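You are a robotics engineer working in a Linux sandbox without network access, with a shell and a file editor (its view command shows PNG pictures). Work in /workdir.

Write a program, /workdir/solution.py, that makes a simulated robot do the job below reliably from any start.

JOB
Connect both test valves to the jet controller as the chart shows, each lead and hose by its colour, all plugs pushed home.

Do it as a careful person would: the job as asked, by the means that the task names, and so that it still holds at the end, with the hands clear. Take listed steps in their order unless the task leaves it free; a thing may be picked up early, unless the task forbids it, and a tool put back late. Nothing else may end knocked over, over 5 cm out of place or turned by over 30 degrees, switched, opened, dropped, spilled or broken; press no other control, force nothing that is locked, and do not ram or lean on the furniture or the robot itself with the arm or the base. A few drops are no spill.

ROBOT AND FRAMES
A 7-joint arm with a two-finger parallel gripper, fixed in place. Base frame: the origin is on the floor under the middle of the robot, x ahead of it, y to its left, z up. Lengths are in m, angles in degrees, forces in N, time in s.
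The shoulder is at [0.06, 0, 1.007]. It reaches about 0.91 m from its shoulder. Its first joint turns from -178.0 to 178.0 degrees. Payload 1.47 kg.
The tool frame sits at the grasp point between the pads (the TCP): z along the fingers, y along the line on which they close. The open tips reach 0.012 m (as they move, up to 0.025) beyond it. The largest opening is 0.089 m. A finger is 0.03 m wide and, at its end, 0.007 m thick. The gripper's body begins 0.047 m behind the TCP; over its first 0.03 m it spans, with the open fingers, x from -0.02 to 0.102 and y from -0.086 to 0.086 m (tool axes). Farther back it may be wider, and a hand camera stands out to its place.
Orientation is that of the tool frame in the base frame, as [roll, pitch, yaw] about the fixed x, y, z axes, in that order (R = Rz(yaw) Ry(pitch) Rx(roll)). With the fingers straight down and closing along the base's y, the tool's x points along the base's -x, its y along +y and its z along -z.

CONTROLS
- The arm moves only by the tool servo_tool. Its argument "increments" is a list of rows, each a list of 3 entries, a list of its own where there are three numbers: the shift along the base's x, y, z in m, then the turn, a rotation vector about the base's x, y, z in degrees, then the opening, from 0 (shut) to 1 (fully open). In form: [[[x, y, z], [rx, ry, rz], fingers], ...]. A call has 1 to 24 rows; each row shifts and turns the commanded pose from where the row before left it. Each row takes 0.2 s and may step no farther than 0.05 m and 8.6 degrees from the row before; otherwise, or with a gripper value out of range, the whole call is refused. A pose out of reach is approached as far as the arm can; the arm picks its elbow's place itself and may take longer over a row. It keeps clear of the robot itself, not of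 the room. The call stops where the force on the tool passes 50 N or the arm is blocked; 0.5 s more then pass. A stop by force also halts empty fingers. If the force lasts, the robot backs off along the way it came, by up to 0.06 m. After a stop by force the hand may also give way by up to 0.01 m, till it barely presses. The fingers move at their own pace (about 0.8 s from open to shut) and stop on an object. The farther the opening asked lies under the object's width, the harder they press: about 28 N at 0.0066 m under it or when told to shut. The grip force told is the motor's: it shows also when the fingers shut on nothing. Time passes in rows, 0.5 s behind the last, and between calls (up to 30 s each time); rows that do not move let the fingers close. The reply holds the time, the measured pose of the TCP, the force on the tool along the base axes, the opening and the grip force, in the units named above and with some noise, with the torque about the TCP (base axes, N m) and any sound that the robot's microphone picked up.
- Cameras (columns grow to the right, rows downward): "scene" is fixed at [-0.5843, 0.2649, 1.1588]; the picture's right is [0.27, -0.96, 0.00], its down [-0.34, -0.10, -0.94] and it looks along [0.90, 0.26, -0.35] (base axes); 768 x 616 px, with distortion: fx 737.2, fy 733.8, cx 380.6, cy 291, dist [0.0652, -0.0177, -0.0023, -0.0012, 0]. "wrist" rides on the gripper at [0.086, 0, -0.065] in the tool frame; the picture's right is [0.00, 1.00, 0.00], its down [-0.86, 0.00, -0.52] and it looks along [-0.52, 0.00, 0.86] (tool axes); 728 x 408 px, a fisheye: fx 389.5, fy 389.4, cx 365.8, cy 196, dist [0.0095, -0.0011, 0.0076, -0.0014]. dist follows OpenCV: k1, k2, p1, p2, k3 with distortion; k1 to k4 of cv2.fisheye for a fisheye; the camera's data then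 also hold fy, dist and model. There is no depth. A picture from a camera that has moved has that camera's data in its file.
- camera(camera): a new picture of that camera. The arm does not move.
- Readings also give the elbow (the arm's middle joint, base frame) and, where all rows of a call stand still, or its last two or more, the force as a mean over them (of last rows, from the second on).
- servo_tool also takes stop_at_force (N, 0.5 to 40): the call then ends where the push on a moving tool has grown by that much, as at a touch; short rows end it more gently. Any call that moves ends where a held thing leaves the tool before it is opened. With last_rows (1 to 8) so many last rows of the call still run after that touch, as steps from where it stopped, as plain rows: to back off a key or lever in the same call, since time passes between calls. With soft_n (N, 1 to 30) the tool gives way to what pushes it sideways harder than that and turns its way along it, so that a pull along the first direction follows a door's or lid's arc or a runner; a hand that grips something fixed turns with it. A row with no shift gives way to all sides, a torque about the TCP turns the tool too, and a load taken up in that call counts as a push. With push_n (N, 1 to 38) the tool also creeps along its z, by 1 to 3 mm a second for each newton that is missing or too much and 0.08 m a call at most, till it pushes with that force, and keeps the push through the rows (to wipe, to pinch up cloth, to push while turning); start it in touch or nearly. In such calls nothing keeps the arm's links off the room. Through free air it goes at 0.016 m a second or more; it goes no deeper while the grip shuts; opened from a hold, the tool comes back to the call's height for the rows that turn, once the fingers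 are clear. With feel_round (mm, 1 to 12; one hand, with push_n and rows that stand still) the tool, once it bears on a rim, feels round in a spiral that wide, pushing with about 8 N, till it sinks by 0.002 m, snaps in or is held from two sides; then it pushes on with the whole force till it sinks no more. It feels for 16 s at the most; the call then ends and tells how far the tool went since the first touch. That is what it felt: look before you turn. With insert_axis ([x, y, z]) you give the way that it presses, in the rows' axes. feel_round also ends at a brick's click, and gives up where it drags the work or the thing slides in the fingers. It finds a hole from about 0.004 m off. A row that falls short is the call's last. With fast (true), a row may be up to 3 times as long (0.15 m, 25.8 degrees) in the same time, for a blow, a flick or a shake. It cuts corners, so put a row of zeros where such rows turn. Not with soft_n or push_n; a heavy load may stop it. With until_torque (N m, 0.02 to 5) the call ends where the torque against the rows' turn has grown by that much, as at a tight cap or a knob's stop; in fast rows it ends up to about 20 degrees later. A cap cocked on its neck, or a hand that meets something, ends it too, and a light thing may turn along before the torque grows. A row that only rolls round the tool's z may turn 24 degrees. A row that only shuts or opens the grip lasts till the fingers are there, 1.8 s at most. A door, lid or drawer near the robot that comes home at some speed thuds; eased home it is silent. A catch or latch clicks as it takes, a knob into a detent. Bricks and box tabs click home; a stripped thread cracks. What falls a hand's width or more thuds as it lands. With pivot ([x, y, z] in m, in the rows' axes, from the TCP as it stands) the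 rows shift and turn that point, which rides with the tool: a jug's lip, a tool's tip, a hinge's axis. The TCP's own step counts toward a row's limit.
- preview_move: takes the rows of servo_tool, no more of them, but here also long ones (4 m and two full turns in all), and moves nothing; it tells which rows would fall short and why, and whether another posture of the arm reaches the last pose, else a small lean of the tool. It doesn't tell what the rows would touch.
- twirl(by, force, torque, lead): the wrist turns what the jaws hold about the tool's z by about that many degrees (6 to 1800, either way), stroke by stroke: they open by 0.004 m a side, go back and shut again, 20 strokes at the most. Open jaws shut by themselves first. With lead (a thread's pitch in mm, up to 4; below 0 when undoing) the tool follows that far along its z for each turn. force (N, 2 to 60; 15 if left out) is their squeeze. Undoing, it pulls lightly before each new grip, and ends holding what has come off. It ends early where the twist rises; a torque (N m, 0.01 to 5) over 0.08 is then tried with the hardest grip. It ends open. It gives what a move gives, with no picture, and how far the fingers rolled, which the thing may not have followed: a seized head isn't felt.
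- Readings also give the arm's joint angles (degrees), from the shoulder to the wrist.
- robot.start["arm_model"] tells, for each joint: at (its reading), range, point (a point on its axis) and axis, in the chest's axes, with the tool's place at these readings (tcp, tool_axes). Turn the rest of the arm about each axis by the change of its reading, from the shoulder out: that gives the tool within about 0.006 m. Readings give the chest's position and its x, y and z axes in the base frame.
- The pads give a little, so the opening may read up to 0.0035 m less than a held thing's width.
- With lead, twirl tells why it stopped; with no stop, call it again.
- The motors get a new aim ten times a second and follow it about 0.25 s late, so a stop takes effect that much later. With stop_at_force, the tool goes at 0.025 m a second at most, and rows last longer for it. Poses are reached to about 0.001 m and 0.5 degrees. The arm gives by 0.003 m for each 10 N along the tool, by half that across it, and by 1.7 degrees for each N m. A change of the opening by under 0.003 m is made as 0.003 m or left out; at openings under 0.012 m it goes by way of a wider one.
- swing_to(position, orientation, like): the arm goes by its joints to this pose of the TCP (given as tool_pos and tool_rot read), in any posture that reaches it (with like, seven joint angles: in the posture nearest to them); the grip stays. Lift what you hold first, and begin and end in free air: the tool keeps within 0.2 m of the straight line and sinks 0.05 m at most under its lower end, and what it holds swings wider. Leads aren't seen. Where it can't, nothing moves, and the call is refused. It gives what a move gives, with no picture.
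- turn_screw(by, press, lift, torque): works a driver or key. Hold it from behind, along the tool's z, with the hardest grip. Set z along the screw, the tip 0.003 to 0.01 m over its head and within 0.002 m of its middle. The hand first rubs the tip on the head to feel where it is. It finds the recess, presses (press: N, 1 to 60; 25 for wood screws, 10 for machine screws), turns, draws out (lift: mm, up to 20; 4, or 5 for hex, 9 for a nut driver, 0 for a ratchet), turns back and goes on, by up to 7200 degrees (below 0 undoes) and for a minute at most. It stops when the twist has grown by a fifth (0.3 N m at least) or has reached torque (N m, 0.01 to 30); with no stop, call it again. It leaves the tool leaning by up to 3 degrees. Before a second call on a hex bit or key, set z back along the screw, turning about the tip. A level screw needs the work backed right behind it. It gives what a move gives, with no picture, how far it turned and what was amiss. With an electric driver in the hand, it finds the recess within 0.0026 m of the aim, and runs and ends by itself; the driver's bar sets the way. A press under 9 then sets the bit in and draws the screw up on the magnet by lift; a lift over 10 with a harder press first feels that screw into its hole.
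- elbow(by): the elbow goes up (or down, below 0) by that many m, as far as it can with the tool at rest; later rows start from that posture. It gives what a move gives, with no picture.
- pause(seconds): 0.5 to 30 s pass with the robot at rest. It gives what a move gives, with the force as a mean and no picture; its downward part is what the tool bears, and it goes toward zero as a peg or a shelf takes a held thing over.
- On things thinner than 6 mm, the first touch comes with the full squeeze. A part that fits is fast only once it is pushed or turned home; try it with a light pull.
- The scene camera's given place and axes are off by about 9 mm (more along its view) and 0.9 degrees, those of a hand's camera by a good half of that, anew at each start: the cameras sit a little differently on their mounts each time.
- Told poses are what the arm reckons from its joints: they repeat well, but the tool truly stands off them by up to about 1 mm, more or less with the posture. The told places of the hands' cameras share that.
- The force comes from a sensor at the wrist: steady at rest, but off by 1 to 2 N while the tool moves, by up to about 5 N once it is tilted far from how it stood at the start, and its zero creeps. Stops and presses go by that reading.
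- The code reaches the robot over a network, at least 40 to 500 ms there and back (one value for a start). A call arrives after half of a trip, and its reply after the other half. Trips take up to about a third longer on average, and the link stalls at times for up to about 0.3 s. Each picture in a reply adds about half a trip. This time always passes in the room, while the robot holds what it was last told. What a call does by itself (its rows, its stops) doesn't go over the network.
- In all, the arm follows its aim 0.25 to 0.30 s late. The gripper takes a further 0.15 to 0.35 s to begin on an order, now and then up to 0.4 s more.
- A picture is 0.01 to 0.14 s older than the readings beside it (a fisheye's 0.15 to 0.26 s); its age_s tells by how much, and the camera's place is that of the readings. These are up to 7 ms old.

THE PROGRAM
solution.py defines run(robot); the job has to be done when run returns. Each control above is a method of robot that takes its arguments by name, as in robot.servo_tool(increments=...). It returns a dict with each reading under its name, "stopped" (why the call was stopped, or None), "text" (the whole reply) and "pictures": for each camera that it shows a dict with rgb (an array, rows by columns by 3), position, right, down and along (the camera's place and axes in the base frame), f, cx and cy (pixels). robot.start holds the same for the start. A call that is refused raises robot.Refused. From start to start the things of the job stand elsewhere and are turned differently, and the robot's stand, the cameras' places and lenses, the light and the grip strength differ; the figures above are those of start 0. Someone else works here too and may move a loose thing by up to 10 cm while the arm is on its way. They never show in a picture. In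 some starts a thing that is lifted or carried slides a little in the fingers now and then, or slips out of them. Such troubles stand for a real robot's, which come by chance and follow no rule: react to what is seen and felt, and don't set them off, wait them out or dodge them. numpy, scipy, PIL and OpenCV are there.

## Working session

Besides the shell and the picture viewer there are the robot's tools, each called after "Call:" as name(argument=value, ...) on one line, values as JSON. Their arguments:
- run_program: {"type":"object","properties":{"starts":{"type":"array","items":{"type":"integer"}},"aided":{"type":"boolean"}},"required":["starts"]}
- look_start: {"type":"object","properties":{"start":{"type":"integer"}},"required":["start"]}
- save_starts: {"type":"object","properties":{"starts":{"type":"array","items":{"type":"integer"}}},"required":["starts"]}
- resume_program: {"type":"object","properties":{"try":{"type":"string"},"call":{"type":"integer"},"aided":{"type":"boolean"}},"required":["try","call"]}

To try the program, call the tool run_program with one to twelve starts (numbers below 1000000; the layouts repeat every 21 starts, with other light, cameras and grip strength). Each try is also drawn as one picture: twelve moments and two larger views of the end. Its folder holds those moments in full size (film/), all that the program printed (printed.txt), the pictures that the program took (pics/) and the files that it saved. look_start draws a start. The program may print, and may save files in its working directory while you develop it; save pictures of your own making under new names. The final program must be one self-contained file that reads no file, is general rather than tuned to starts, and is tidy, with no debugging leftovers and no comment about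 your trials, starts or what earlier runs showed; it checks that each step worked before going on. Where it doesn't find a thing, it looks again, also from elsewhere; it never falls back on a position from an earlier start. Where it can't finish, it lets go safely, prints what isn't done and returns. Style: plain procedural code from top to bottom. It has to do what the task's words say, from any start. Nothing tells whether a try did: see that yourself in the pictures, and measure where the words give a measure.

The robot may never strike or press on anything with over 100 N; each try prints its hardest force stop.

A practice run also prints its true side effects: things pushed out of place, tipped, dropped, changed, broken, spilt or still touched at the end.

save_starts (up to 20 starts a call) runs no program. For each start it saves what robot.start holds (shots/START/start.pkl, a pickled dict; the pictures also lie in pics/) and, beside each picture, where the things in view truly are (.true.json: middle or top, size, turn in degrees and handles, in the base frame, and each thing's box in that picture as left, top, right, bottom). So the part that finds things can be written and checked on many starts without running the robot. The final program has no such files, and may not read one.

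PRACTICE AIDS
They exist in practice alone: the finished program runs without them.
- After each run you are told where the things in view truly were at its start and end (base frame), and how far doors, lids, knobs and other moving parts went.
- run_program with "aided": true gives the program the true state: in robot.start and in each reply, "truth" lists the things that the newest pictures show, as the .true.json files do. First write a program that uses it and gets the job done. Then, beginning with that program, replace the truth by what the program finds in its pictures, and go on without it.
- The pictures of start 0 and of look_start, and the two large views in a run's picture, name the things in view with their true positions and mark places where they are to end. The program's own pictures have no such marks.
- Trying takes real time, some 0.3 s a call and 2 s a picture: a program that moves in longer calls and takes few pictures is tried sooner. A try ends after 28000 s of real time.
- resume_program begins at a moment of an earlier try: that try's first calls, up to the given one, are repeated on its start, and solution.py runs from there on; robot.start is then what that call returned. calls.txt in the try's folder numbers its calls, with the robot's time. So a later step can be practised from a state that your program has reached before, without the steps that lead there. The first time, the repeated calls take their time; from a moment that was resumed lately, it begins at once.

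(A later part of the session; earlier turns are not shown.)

View /workdir/v/sc0.png

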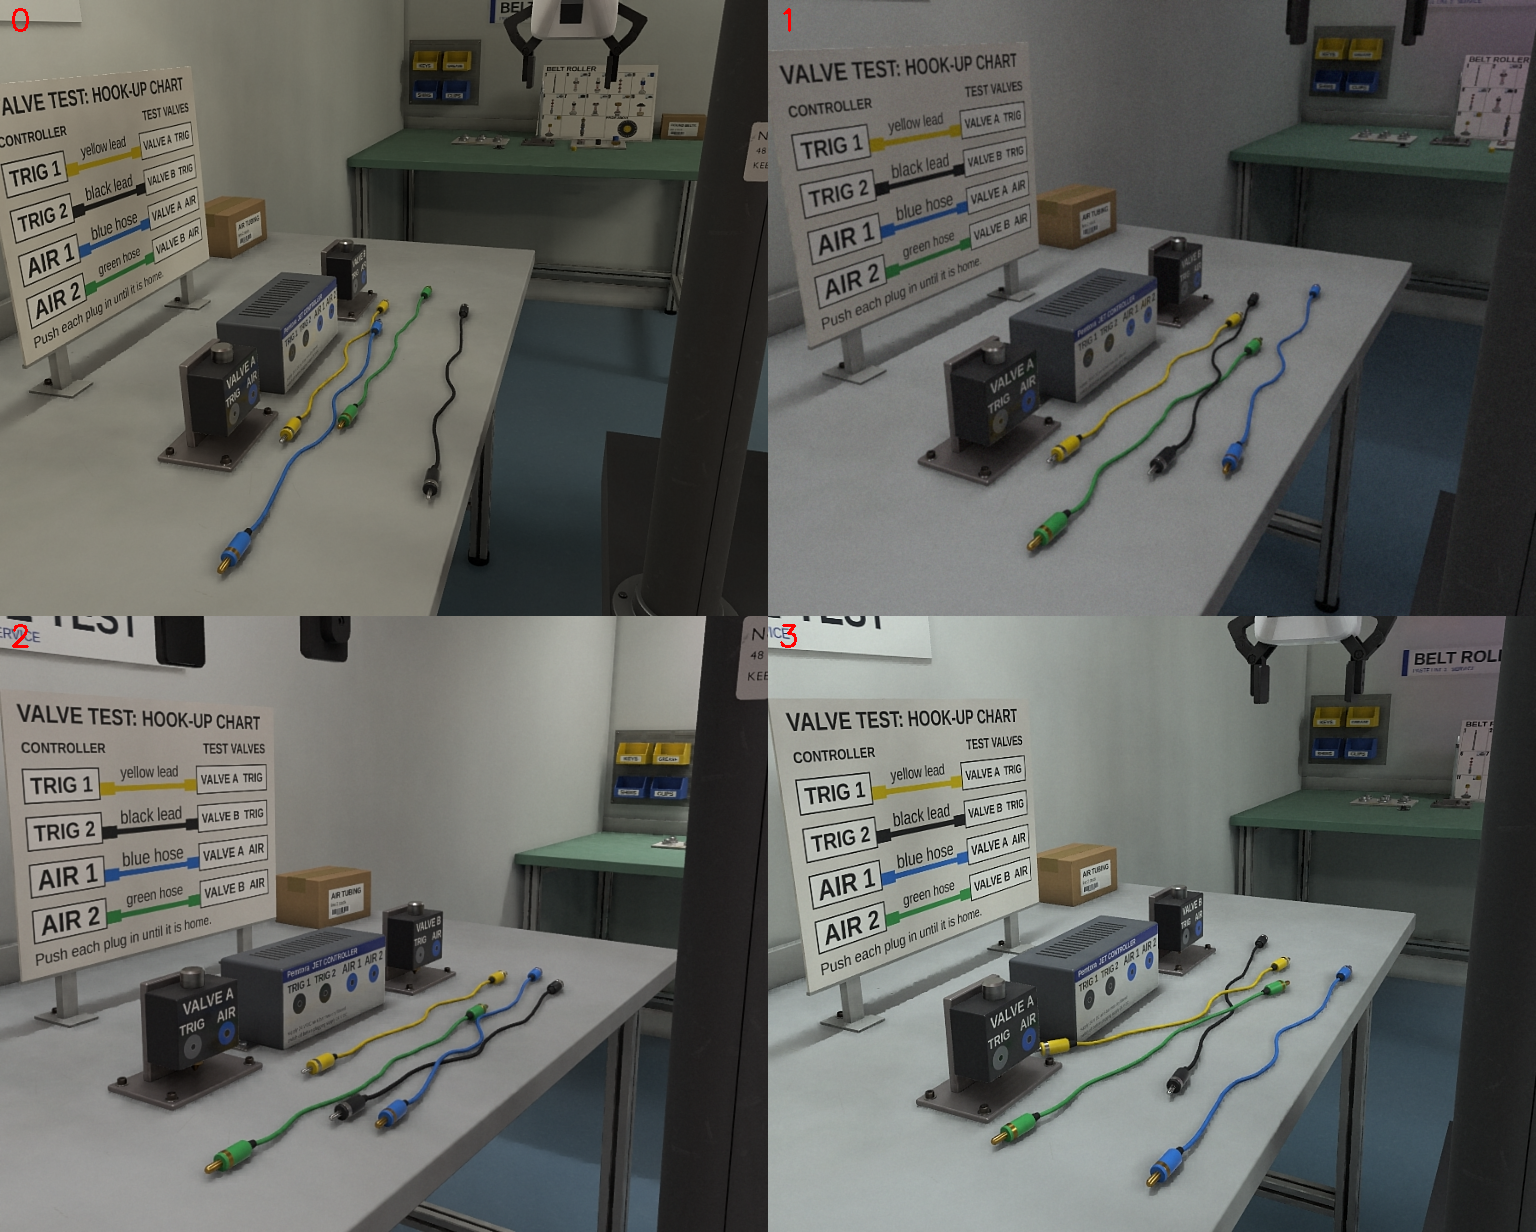

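View /workdir/v/sc1.png

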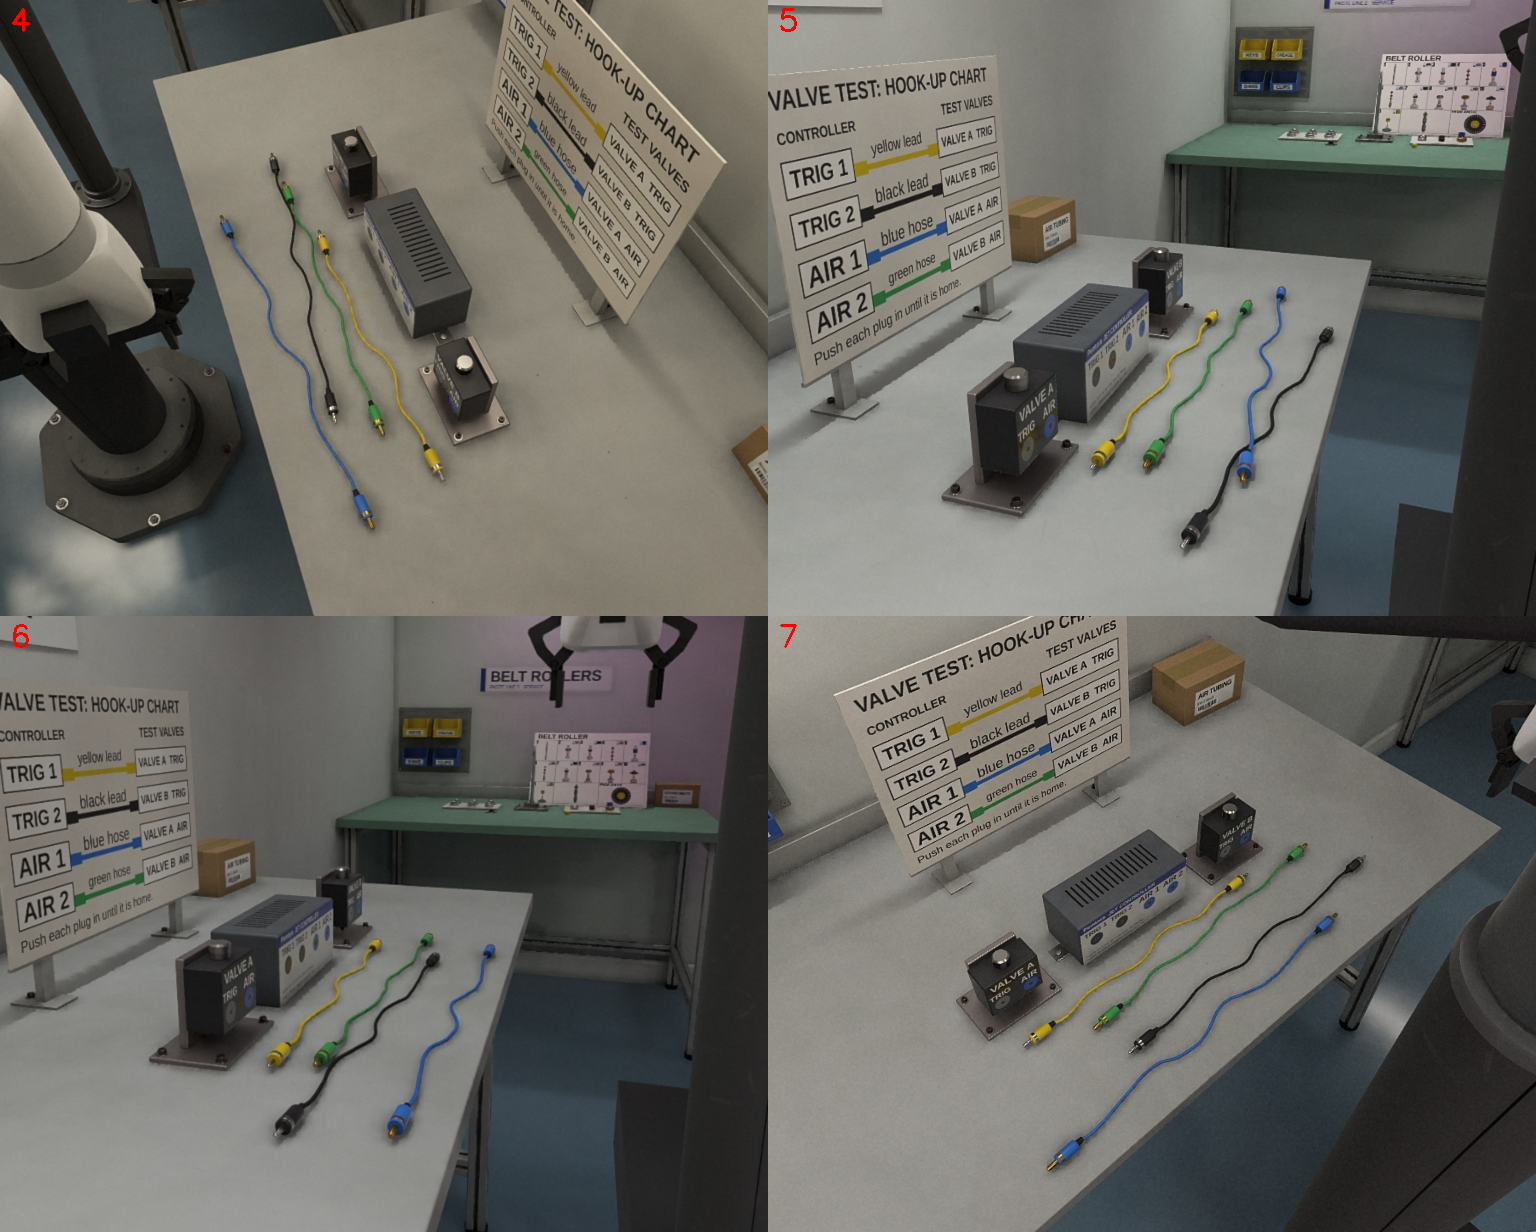

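View /workdir/v/sc2.png

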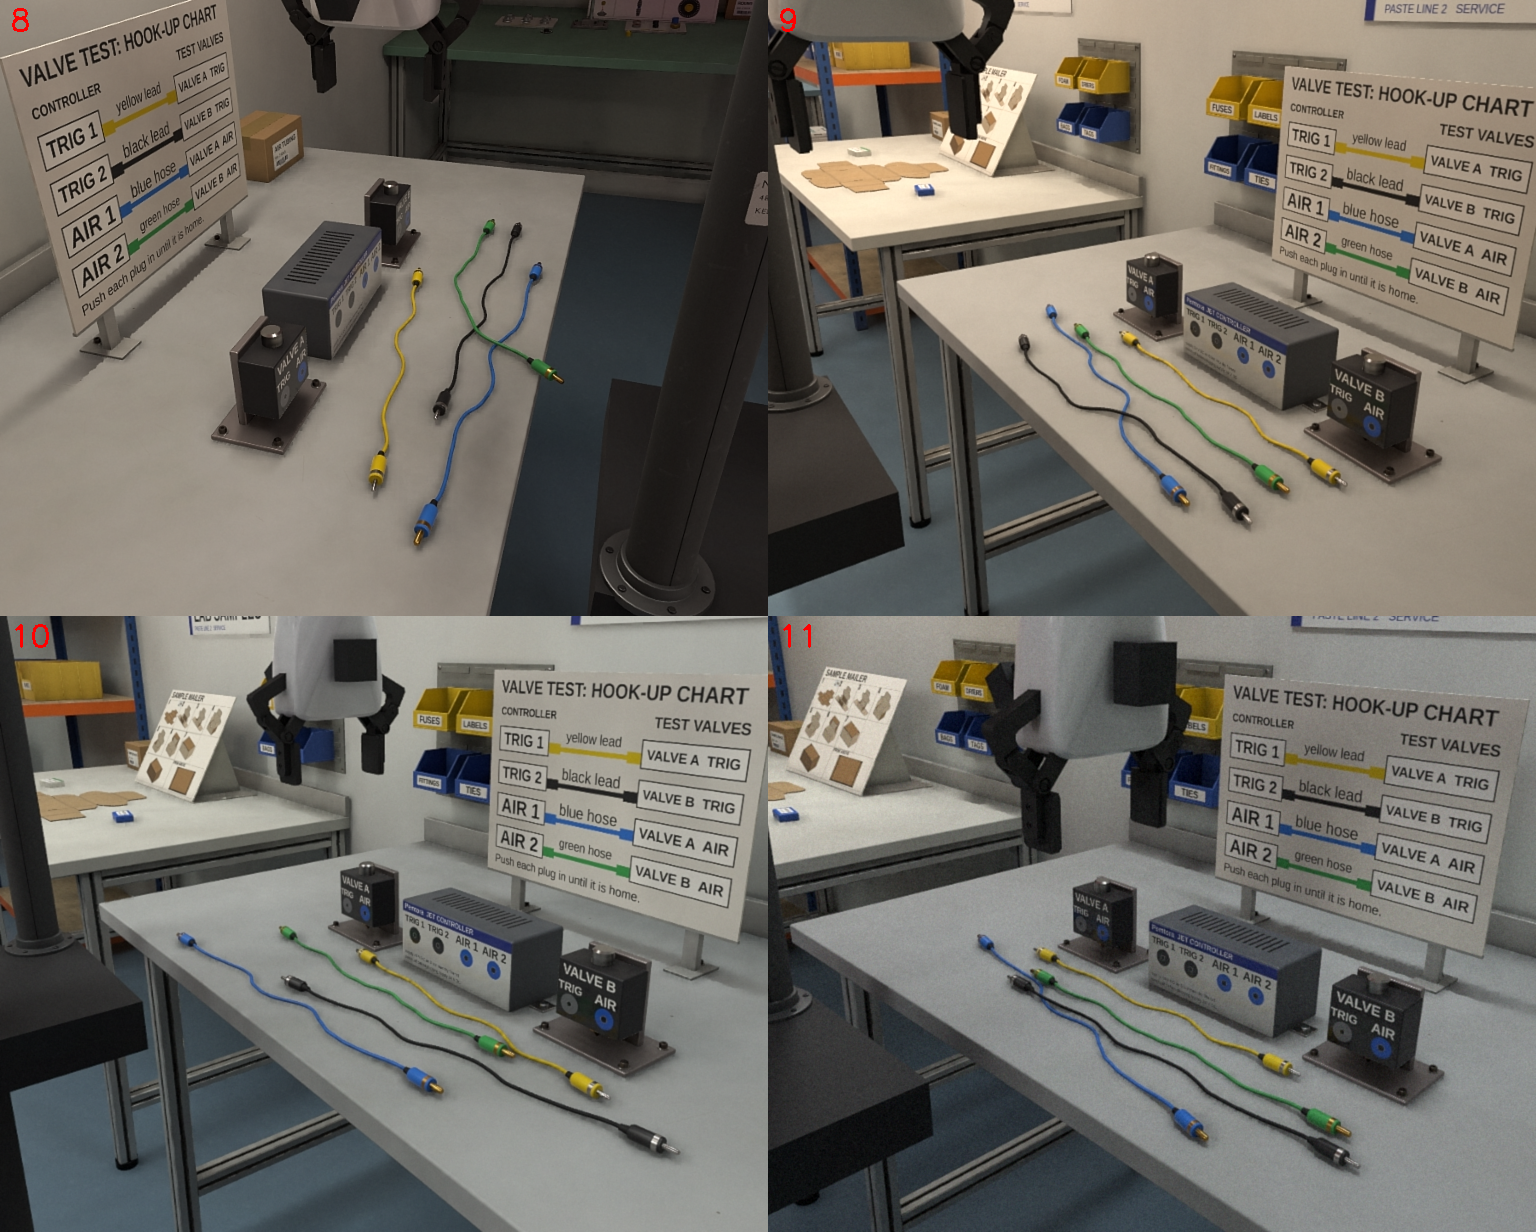

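View /workdir/v/sc3.png

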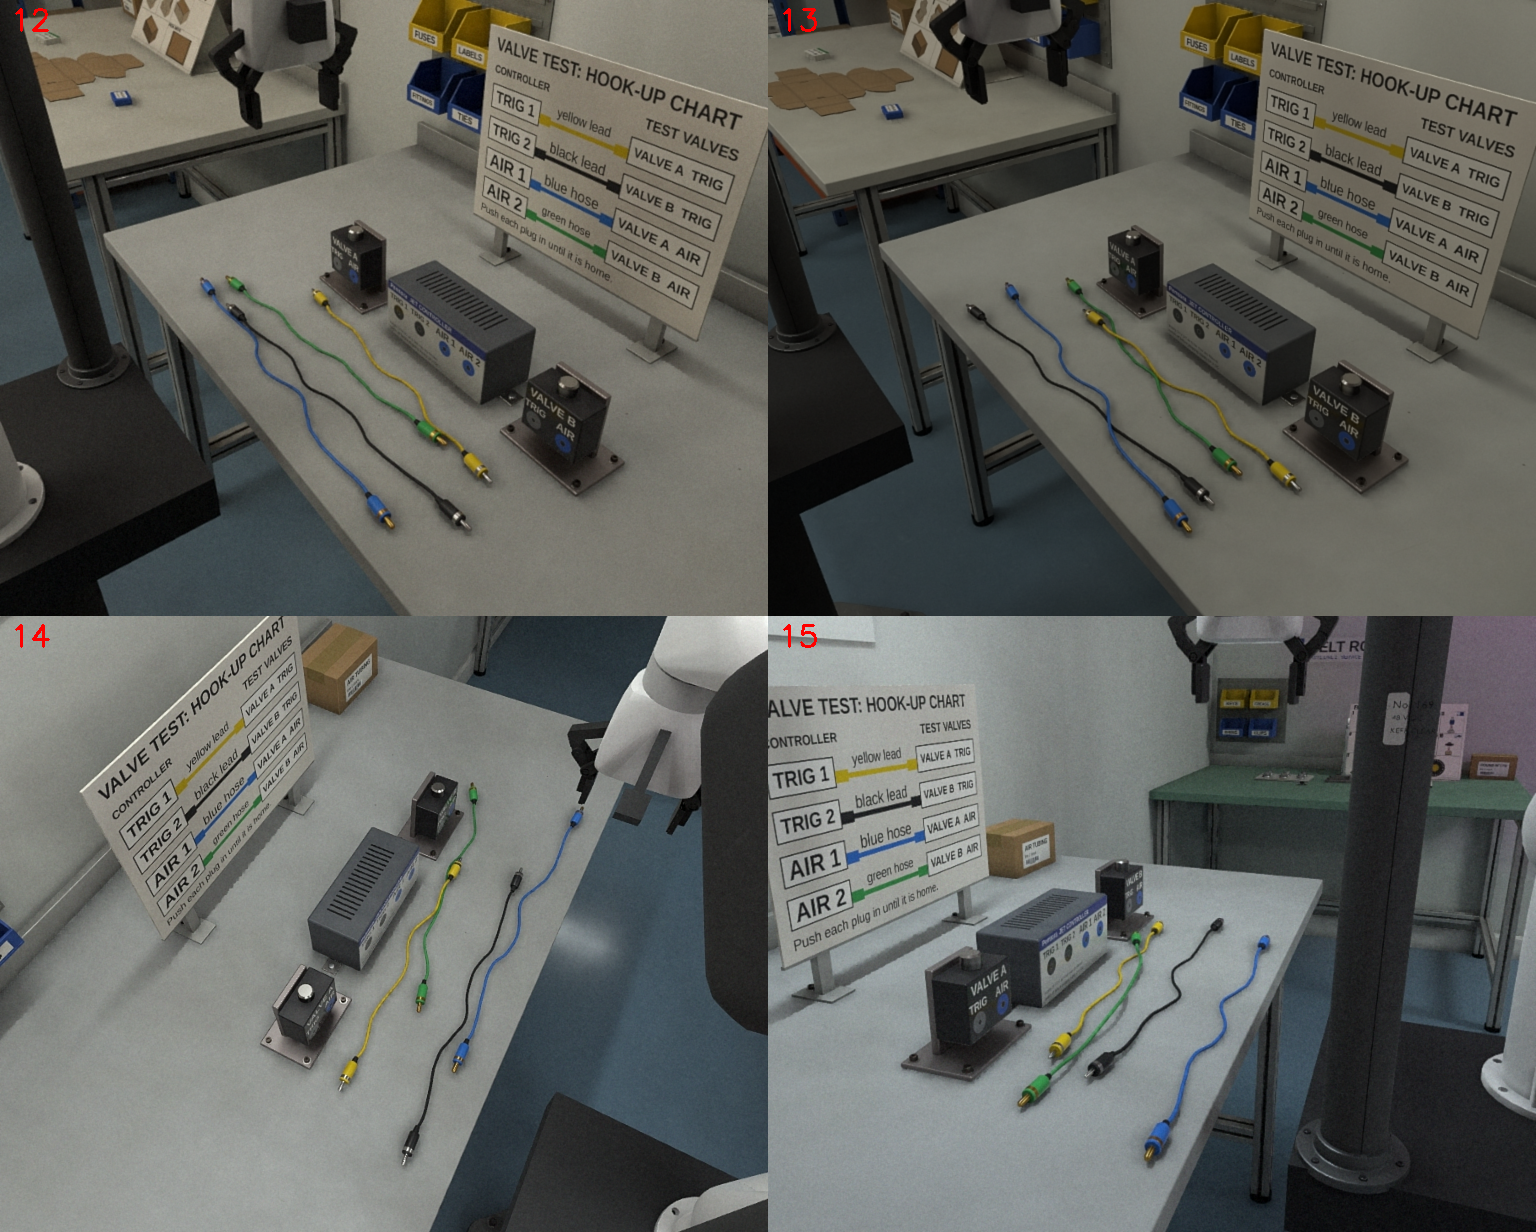

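View /workdir/v/sc4.png

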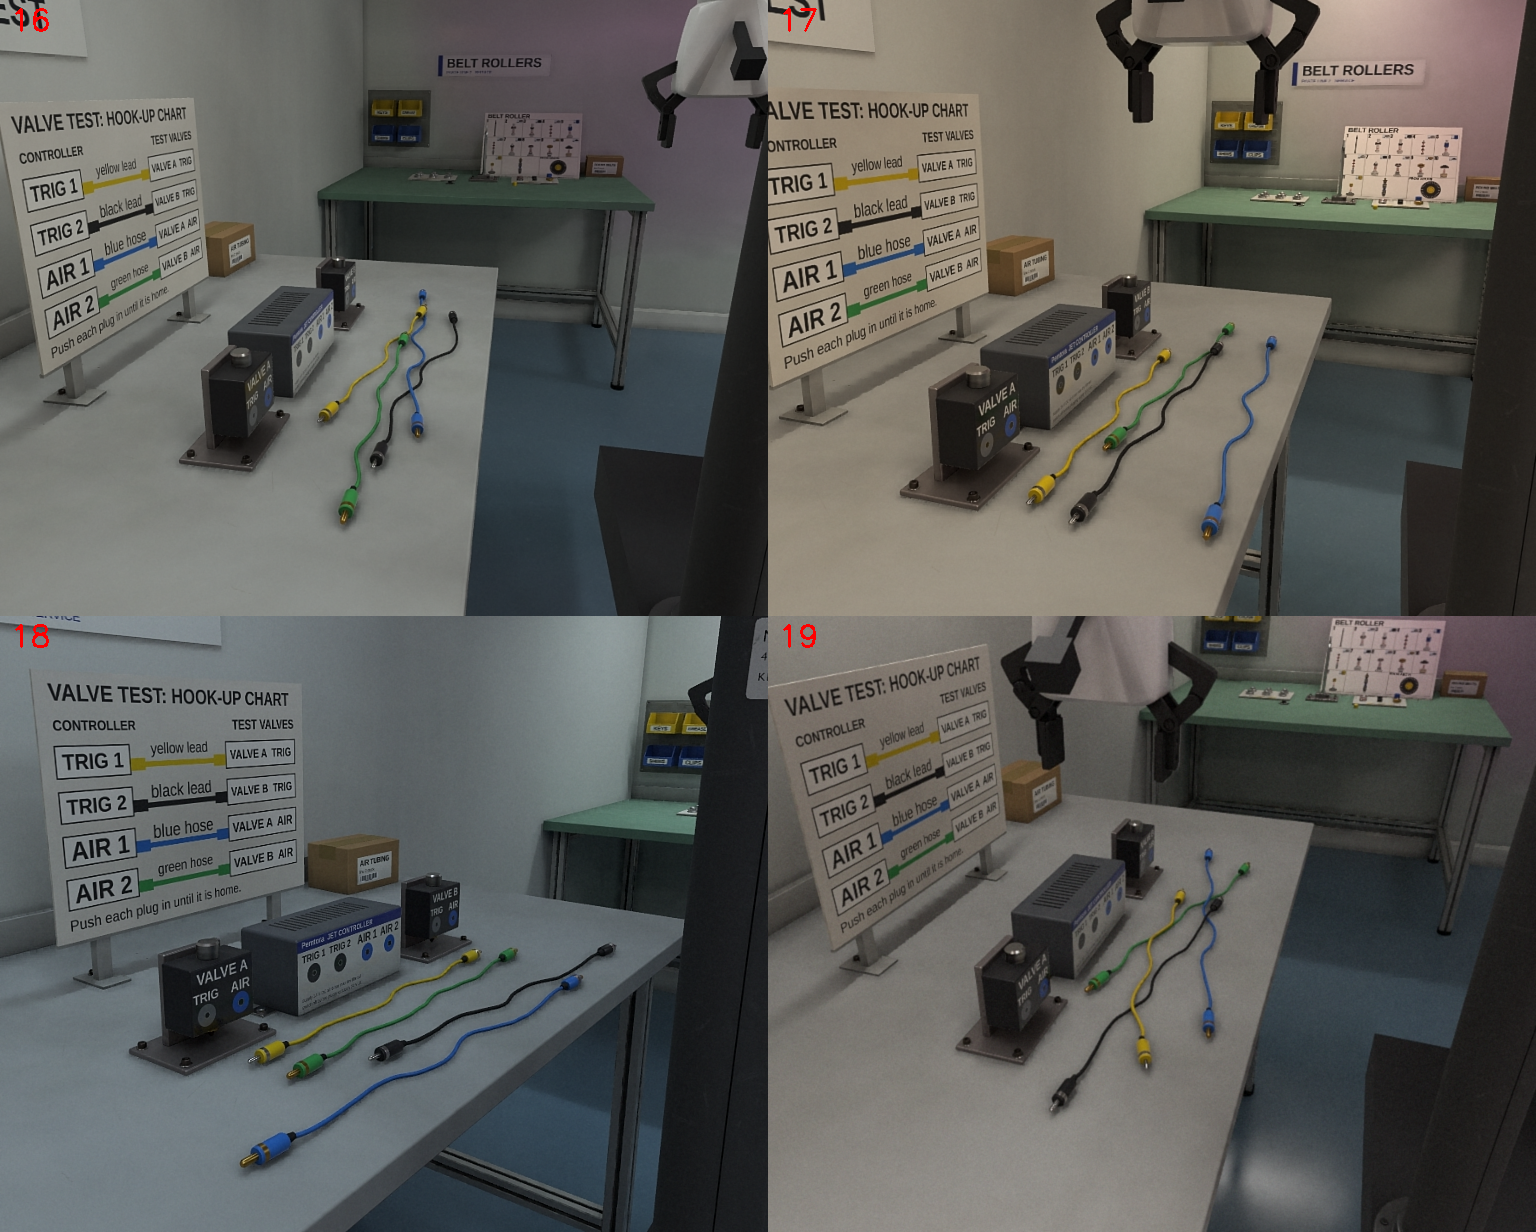

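View /workdir/v/wr.png

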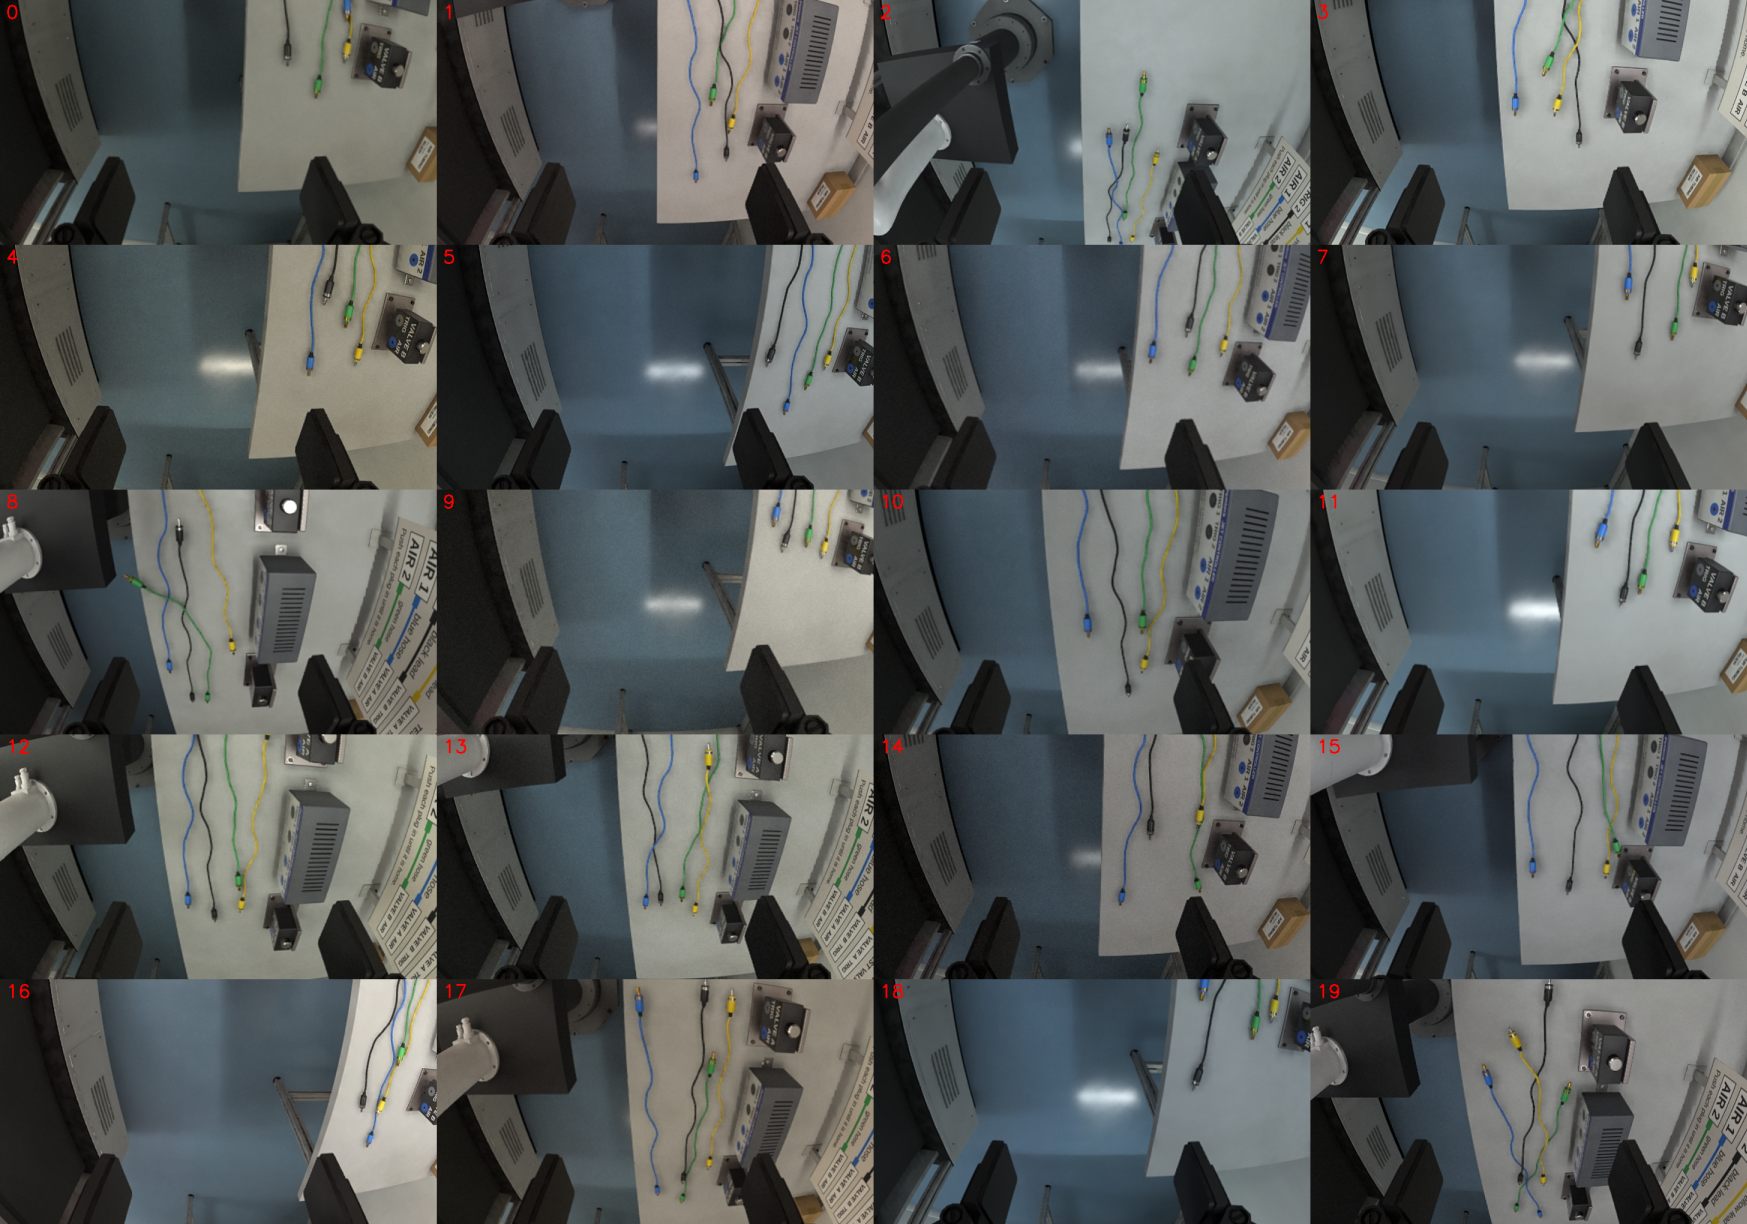

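```bash
cd /workdir; cat > m2.py <<'E'
import json,numpy as np
for i in range(20):
    d=json.load(open(f'shots/{i}/pics/000_scene.true.json'))
    s=f'{i:2d} '
    for t in d['things']:
        if 'plug' in t['name']:
            s+=f"{t['name'][:3]} {t['centre'][0]:.2f},{t['centre'][1]:.2f},{t['centre'][2]:.3f} y{t.get('yaw',0):.0f} t{t.get('tilt',0)}| "
    print(s, set(t['name'] for t in d['things'] if 'plug' not in t['name'] and 'hose' not in t['name'] and 'lead' not in t['name']))
E
python3 m2.py
```

```text
 0 blu -0.12,0.51,0.747 y90 t90| blu 0.37,0.53,0.747 y97 t90| bla 0.01,0.38,0.747 y96 t90| bla 0.47,0.42,0.747 y96 t90| gre 0.11,0.49,0.747 y88 t90| gre 0.54,0.50,0.747 y-90 t90| yel 0.07,0.54,0.747 y91 t90| yel 0.46,0.55,0.747 y91 t90|  set()
 1 blu 0.12,0.39,0.747 y97 t90| blu 0.61,0.45,0.747 y97 t90| bla 0.09,0.45,0.747 y-92 t90| bla 0.54,0.52,0.747 y99 t90| gre -0.05,0.49,0.747 y87 t90| gre 0.37,0.46,0.747 y-93 t90| yel 0.06,0.54,0.747 y86 t90| yel 0.45,0.52,0.747 y87 t90|  set()
 2 blu 0.07,0.46,0.747 y94 t90| blu 0.56,0.53,0.747 y-82 t90| bla 0.06,0.49,0.747 y89 t90| bla 0.52,0.48,0.747 y93 t90| gre -0.06,0.52,0.747 y90 t90| gre 0.36,0.52,0.747 y90 t90| yel 0.13,0.57,0.747 y88 t90| yel 0.52,0.56,0.747 y89 t90|  set()
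 3 blu -0.01,0.40,0.747 y88 t90| blu 0.48,0.38,0.747 y88 t90| bla 0.12,0.45,0.747 y96 t90| bla 0.57,0.52,0.747 y96 t90| gre -0.02,0.54,0.747 y-100 t90| gre 0.39,0.44,0.747 y70 t90| yel 0.13,0.60,0.747 y48 t90| yel 0.48,0.47,0.747 y-100 t90|  set()
 4 blu 0.06,0.34,0.747 y96 t90| blu 0.55,0.39,0.747 y96 t90| bla -0.05,0.45,0.747 y83 t90| bla 0.41,0.39,0.747 y84 t90| gre 0.02,0.45,0.747 y-94 t90| gre 0.44,0.44,0.747 y90 t90| yel 0.14,0.47,0.747 y87 t90| yel 0.53,0.49,0.747 y95 t90|  set()
 5 blu 0.17,0.36,0.747 y-75 t89| blu 0.66,0.41,0.747 y97 t90| bla 0.06,0.38,0.747 y84 t90| bla 0.52,0.32,0.747 y84 t90| gre 0.16,0.45,0.747 y91 t90| gre 0.58,0.45,0.747 y-90 t90| yel 0.14,0.49,0.747 y89 t90| yel 0.53,0.49,0.747 y90 t90|  set()
 6 blu 0.03,0.39,0.747 y89 t90| blu 0.52,0.38,0.747 y88 t90| bla 0.00,0.48,0.747 y86 t90| bla 0.46,0.45,0.747 y86 t90| gre 0.13,0.49,0.747 y88 t90| gre 0.56,0.47,0.747 y-93 t90| yel 0.12,0.54,0.747 y91 t90| yel 0.51,0.54,0.747 y92 t90|  set()
 7 blu -0.13,0.44,0.747 y92 t90| blu 0.37,0.46,0.747 y92 t90| bla 0.04,0.49,0.747 y92 t90| bla 0.50,0.50,0.747 y92 t90| gre 0.02,0.55,0.747 y95 t90| gre 0.45,0.58,0.747 y-86 t90| yel -0.06,0.59,0.747 y92 t90| yel 0.33,0.60,0.747 y93 t90|  set()
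 8 blu -0.11,0.36,0.747 y87 t90| blu 0.38,0.33,0.747 y86 t90| bla 0.05,0.39,0.747 y89 t90| bla 0.51,0.38,0.747 y89 t90| gre 0.15,0.29,0.746 y134 t87| gre 0.51,0.42,0.747 y-94 t90| yel -0.06,0.42,0.747 y100 t90| yel 0.32,0.49,0.747 y101 t90|  set()
 9 blu -0.17,0.54,0.747 y72 t90| blu 0.31,0.43,0.747 y-96 t90| bla -0.08,0.46,0.747 y71 t90| bla 0.37,0.47,0.747 y-99 t90| gre -0.07,0.55,0.747 y81 t90| gre 0.35,0.53,0.747 y-93 t90| yel -0.01,0.59,0.747 y89 t90| yel 0.37,0.58,0.747 y90 t90|  set()
10 blu 0.01,0.33,0.747 y93 t90| blu 0.51,0.36,0.747 y93 t90| bla 0.24,0.38,0.747 y99 t90| bla 0.69,0.45,0.747 y100 t90| gre 0.08,0.46,0.747 y85 t90| gre 0.50,0.46,0.747 y-85 t90| yel 0.22,0.50,0.747 y87 t90| yel 0.61,0.48,0.747 y88 t90|  set()
11 blu -0.09,0.45,0.747 y78 t90| blu 0.40,0.34,0.747 y77 t90| bla 0.05,0.41,0.747 y-89 t89| bla 0.51,0.41,0.747 y89 t90| gre 0.06,0.44,0.747 y89 t90| gre 0.48,0.44,0.747 y-92 t90| yel 0.00,0.49,0.747 y90 t90| yel 0.39,0.49,0.747 y91 t90|  set()
12 blu -0.18,0.37,0.747 y86 t90| blu 0.31,0.34,0.747 y87 t90| bla -0.10,0.37,0.747 y94 t90| bla 0.36,0.40,0.747 y94 t90| gre -0.17,0.41,0.747 y96 t90| gre 0.25,0.45,0.747 y-84 t90| yel -0.06,0.49,0.747 y85 t90| yel 0.33,0.46,0.747 y86 t90|  set()
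13 blu -0.02,0.45,0.747 y-99 t90| blu 0.47,0.39,0.747 y84 t90| bla 0.00,0.39,0.747 y96 t90| bla 0.46,0.43,0.747 y-88 t90| gre 0.03,0.54,0.747 y84 t90| gre 0.45,0.48,0.747 y-90 t90| yel 0.12,0.52,0.747 y-70 t89| yel 0.50,0.52,0.747 y87 t90|  set()
14 blu 0.15,0.35,0.747 y92 t90| blu 0.64,0.34,0.747 y87 t90| bla 0.01,0.36,0.747 y94 t90| bla 0.47,0.39,0.747 y94 t90| gre 0.20,0.43,0.747 y106 t90| gre 0.61,0.53,0.747 y-62 t90| yel 0.05,0.47,0.747 y92 t90| yel 0.44,0.49,0.747 y-89 t90|  set()
15 blu -0.15,0.32,0.747 y91 t90| blu 0.35,0.33,0.747 y91 t90| bla -0.05,0.42,0.747 y81 t90| bla 0.40,0.41,0.747 y86 t90| gre -0.12,0.46,0.747 y-93 t89| gre 0.30,0.51,0.747 y112 t89| yel -0.03,0.47,0.747 y94 t90| yel 0.35,0.50,0.747 y95 t90|  set()
16 blu 0.16,0.42,0.747 y99 t90| blu 0.65,0.48,0.747 y-84 t90| bla 0.08,0.45,0.747 y88 t90| bla 0.54,0.41,0.747 y-79 t90| gre -0.01,0.46,0.747 y93 t90| gre 0.42,0.48,0.747 y-89 t90| yel 0.16,0.53,0.747 y-100 t90| yel 0.55,0.47,0.750 y122 t95|  set()
17 blu -0.02,0.37,0.747 y94 t90| blu 0.47,0.40,0.747 y94 t90| bla -0.04,0.48,0.747 y89 t90| bla 0.42,0.47,0.747 y-92 t90| gre 0.10,0.51,0.747 y86 t90| gre 0.52,0.48,0.747 y-94 t90| yel -0.02,0.53,0.747 y91 t90| yel 0.36,0.54,0.747 y92 t90|  set()
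18 blu -0.12,0.47,0.747 y86 t90| blu 0.38,0.44,0.747 y86 t90| bla 0.08,0.50,0.747 y84 t90| bla 0.54,0.45,0.747 y84 t90| gre 0.01,0.54,0.747 y91 t90| gre 0.43,0.55,0.747 y-89 t90| yel 0.01,0.59,0.747 y90 t90| yel 0.39,0.58,0.747 y90 t90|  set()
19 blu 0.11,0.40,0.747 y-77 t90| blu 0.60,0.51,0.747 y100 t90| bla -0.04,0.51,0.747 y86 t90| bla 0.41,0.46,0.747 y-94 t90| gre 0.15,0.55,0.747 y76 t90| gre 0.56,0.44,0.747 y-98 t90| yel 0.04,0.45,0.747 y115 t90| yel 0.42,0.52,0.747 y-75 t90|  set()
```

Call:
look_start(start=20)

```text
t: 0.0
tool_pos: [0.3589, 0.3954, 1.1067]
tool_rot: [180.0, 0.0, -180.0]
ft_force: [0.0, 0.0, 0.0]
wrist_torque: [0.0, 0.0, 0.0]
grip_width: 0.0888
gripper_force: 0.1
joint angles: [52.6, 4.1, 0.4, 89.1, 0.0, 86.8, -127.1]
elbow: [0.104, 0.0591, 1.295]
chest position: [-0.0001, -0.0, 1.0071]
chest axes: [[1.0, -0.0002, 0.0], [0.0002, 1.0, 0.0], [0.0, 0.0, 1.0]]
pictures: runs/002_start20/pics/000_scene.png, runs/002_start20/pics/000_wrist.png
```

```bash
cd /workdir; cat > base.py <<'E'
import numpy as np, cv2, pickle
from scipy.spatial.transform import Rotation as Rot

def rotm(r): return Rot.from_euler('xyz', r['tool_rot'], degrees=True).as_matrix()
def down(yaw, lean=0.0):
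    return Rot.from_euler('z', yaw, degrees=True).as_matrix() @ np.diag([1.,-1,-1]) @ Rot.from_euler('y', -lean, degrees=True).as_matrix()
def brief(r):
    return ' '.join(f"{k}={r.get(k)}" for k in ('t','tool_pos','tool_rot','ft_force','grip_width','gripper_force','joint angles','stopped'))
def go(robot, r, p, R, grip, step=0.04, **kw):
    p0=np.array(r['tool_pos']); rv=Rot.from_matrix(R@rotm(r).T).as_rotvec(degrees=True); d=np.array(p)-p0
    n=int(max(1,np.ceil(np.linalg.norm(d)/step),np.ceil(np.linalg.norm(rv)/8)))
    rows=[[list(d/n),list(rv/n),grip]]*n
    for i in range(0,n,24):
        r=robot.servo_tool(increments=rows[i:i+24],**kw)
    print(brief(r))
    return r
E
cat base.py > solution.py; cat >> solution.py <<'E'
def run(robot):
    r=robot.start
    log=[]
    def pic(n='wrist'):
        q=robot.camera(camera=n); log.append(q); return q
    r=go(robot,r,[0.3,0.42,1.05],down(90),1)
    print(r.keys(), list(r['pictures'].keys())); print(r['text'])
    q=pic(); print(q.keys()); print(q['text'])
    r=go(robot,r,[0.3,0.42,1.05],down(0),1); pic()
    r=go(robot,r,[0.3,0.42,1.05],down(-90),1); pic()
    r=go(robot,r,[0.25,0.45,0.92],down(-90),1); pic()
    r=go(robot,r,[0.25,0.48,0.87],down(-90,20),1); pic()
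    r=go(robot,r,[0.25,0.55,0.83],down(-90),1); pic(); pic('scene')
    r=go(robot,r,[0.25,0.50,0.85],down(-90),1)
    r=go(robot,r,[0.42,0.52,0.83],down(-90),1); pic()
    r=go(robot,r,[0.08,0.52,0.83],down(-90),1); pic(); pic('scene')
    r=go(robot,r,[0.067,0.52,0.80],down(0),0.3); pic(); pic('scene')
    r=go(robot,r,[0.067,0.52,0.80],down(0),0.16); pic()
    r=go(robot,r,[0.067,0.52,0.80],down(0),0.0); pic()
    r=go(robot,r,[0.067,0.46,0.775],down(0),0.0)
    r=go(robot,r,[0.067,0.46,0.755],down(0),0.0,step=0.002,stop_at_force=4); print(r['text']); pic('scene')
    r=go(robot,r,[0.067,0.46,0.775],down(0),0.16)
    r=go(robot,r,[0.067,0.46,0.755],down(0),0.16,step=0.002,stop_at_force=4); print(r['text'])
    r=go(robot,r,[0.067,0.46,0.775],down(0),0.35)
    r=go(robot,r,[0.067,0.46,0.755],down(0),0.35,step=0.002,stop_at_force=4); print(r['text'])
    r=go(robot,r,[0.067,0.46,0.9],down(0),0.35)
    pickle.dump(log,open('log.pkl','wb'))
E
```

```text
(no output)
```

Call:
run_program(starts=[0], aided=true)

```text
start 0: the program ran to its end; ended at 38 s after 34 calls; force stops 0; side effects: none; picture: runs/003_start0/film.png
truly, at the start (base frame, m): blue air hose middle [0.123, 0.517, 0.743]; blue hose plug middle [-0.125, 0.514, 0.747], turned 90.0 degrees; blue hose plug middle [0.371, 0.534, 0.747], turned 97.0 degrees; black trigger lead middle [0.239, 0.401, 0.743]; black plug middle [0.011, 0.377, 0.747], turned 96.0 degrees; black plug middle [0.469, 0.422, 0.747], turned 96.0 degrees; green air hose middle [0.323, 0.494, 0.743]; green hose plug middle [0.111, 0.493, 0.747], turned 88.0 degrees; green hose plug middle [0.536, 0.496, 0.747], turned -90.0 degrees; yellow trigger lead middle [0.261, 0.548, 0.743]; yellow plug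 middle [0.067, 0.544, 0.747], turned 91.0 degrees; yellow plug middle [0.455, 0.547, 0.747], turned 91.0 degrees
truly, at the end (base frame, m): blue air hose middle [0.123, 0.517, 0.743]; blue hose plug middle [-0.125, 0.514, 0.747], turned 90.0 degrees; blue hose plug middle [0.371, 0.534, 0.747], turned 97.0 degrees; black trigger lead middle [0.239, 0.401, 0.743]; black plug middle [0.011, 0.377, 0.747], turned 96.0 degrees; black plug middle [0.469, 0.422, 0.747], turned 96.0 degrees; green air hose middle [0.323, 0.494, 0.743]; green hose plug middle [0.111, 0.493, 0.747], turned 88.0 degrees; green hose plug middle [0.536, 0.496, 0.747], turned -90.0 degrees; yellow trigger lead middle [0.261, 0.548, 0.743]; yellow plug middle [0.067, 0.544, 0.747], turned 91.0 degrees
ed; the commanded pose now lies on the row's line, as far along as the tool got
t=31.1 tool_pos=[0.0665, 0.4592, 0.7746] tool_rot=[-179.8, 0.3, 0.0] ft_force=[0.0, -0.5, 0.1] grip_width=0.0141 gripper_force=0.0 joint angles=[80.4, 17.3, 8.5, 131.1, -4.2, 31.7, 92.1] stopped=None
t=33.0 tool_pos=[0.0677, 0.46, 0.7649] tool_rot=[180.0, 0.2, 0.0] ft_force=[-0.3, -0.2, 0.0] grip_width=0.0141 gripper_force=0.0 joint angles=[80.5, 18.9, 8.2, 130.8, -4.9, 30.6, 92.5] stopped=stopped in row 7: the force on the tool changed by as much as was asked; the commanded pose now lies on the row's line, as far along as the tool got
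t: 33.0
tool_pos: [0.0677, 0.46, 0.7649]
tool_rot: [180.0, 0.2, 0.0]
ft_force: [-0.3, -0.2, 0.0]
wrist_torque: [0.04, -0.05, 0.0]
grip_width: 0.0141
gripper_force: 0.0
joint angles: [80.5, 18.9, 8.2, 130.8, -4.9, 30.6, 92.5]
elbow: [0.076, 0.1429, 1.267]
joints allow a turn about the tool's z of: [100.0, -310.0]
chest position: [0.0, -0.0, 1.0069]
chest axes: [[1.0, 0.0, 0.0], [0.0, 1.0, 0.0], [0.0, 0.0, 1.0]]
stopped in row 7: the force on the tool changed by as much as was asked; the commanded pose now lies on the row's line, as far along as the tool got
t=34.4 tool_pos=[0.0667, 0.4598, 0.7749] tool_rot=[-179.9, -0.3, 0.0] ft_force=[0.0, -0.2, 0.1] grip_width=0.0308 gripper_force=0.2 joint angles=[80.8, 17.4, 8.2, 130.9, -5.2, 31.9, 93.1] stopped=None
t=36.4 tool_pos=[0.0666, 0.4603, 0.7645] tool_rot=[-179.9, -0.3, 0.0] ft_force=[0.0, -0.1, 0.7] grip_width=0.0308 gripper_force=0.0 joint angles=[81.0, 18.9, 8.0, 130.9, -5.7, 30.4, 93.5] stopped=stopped in row 8: the force on the tool changed by as much as was asked; the commanded pose now lies on the row's line, as far along as the tool got
t: 36.4
tool_pos: [0.0666, 0.4603, 0.7645]
tool_rot: [-179.9, -0.3, 0.0]
ft_force: [0.0, -0.1, 0.7]
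wrist_torque: [0.03, -0.01, 0.01]
grip_width: 0.0308
gripper_force: 0.0
joint angles: [81.0, 18.9, 8.0, 130.9, -5.7, 30.4, 93.5]
elbow: [0.0749, 0.1438, 1.267]
joints allow a turn about the tool's z of: [100.0, -310.0]
chest position: [0.0, -0.0, 1.0069]
chest axes: [[1.0, 0.0, 0.0], [0.0, 1.0, 0.0], [0.0, 0.0, 1.0]]
stopped in row 8: the force on the tool changed by as much as was asked; the commanded pose now lies on the row's line, as far along as the tool got
t=38.0 tool_pos=[0.0668, 0.4585, 0.8999] tool_rot=[180.0, 0.2, 0.0] ft_force=[-0.2, -0.2, -0.4] grip_width=0.0308 gripper_force=0.1 joint angles=[78.3, 2.6, 10.9, 125.7, -0.4, 51.8, 89.4] stopped=None
```

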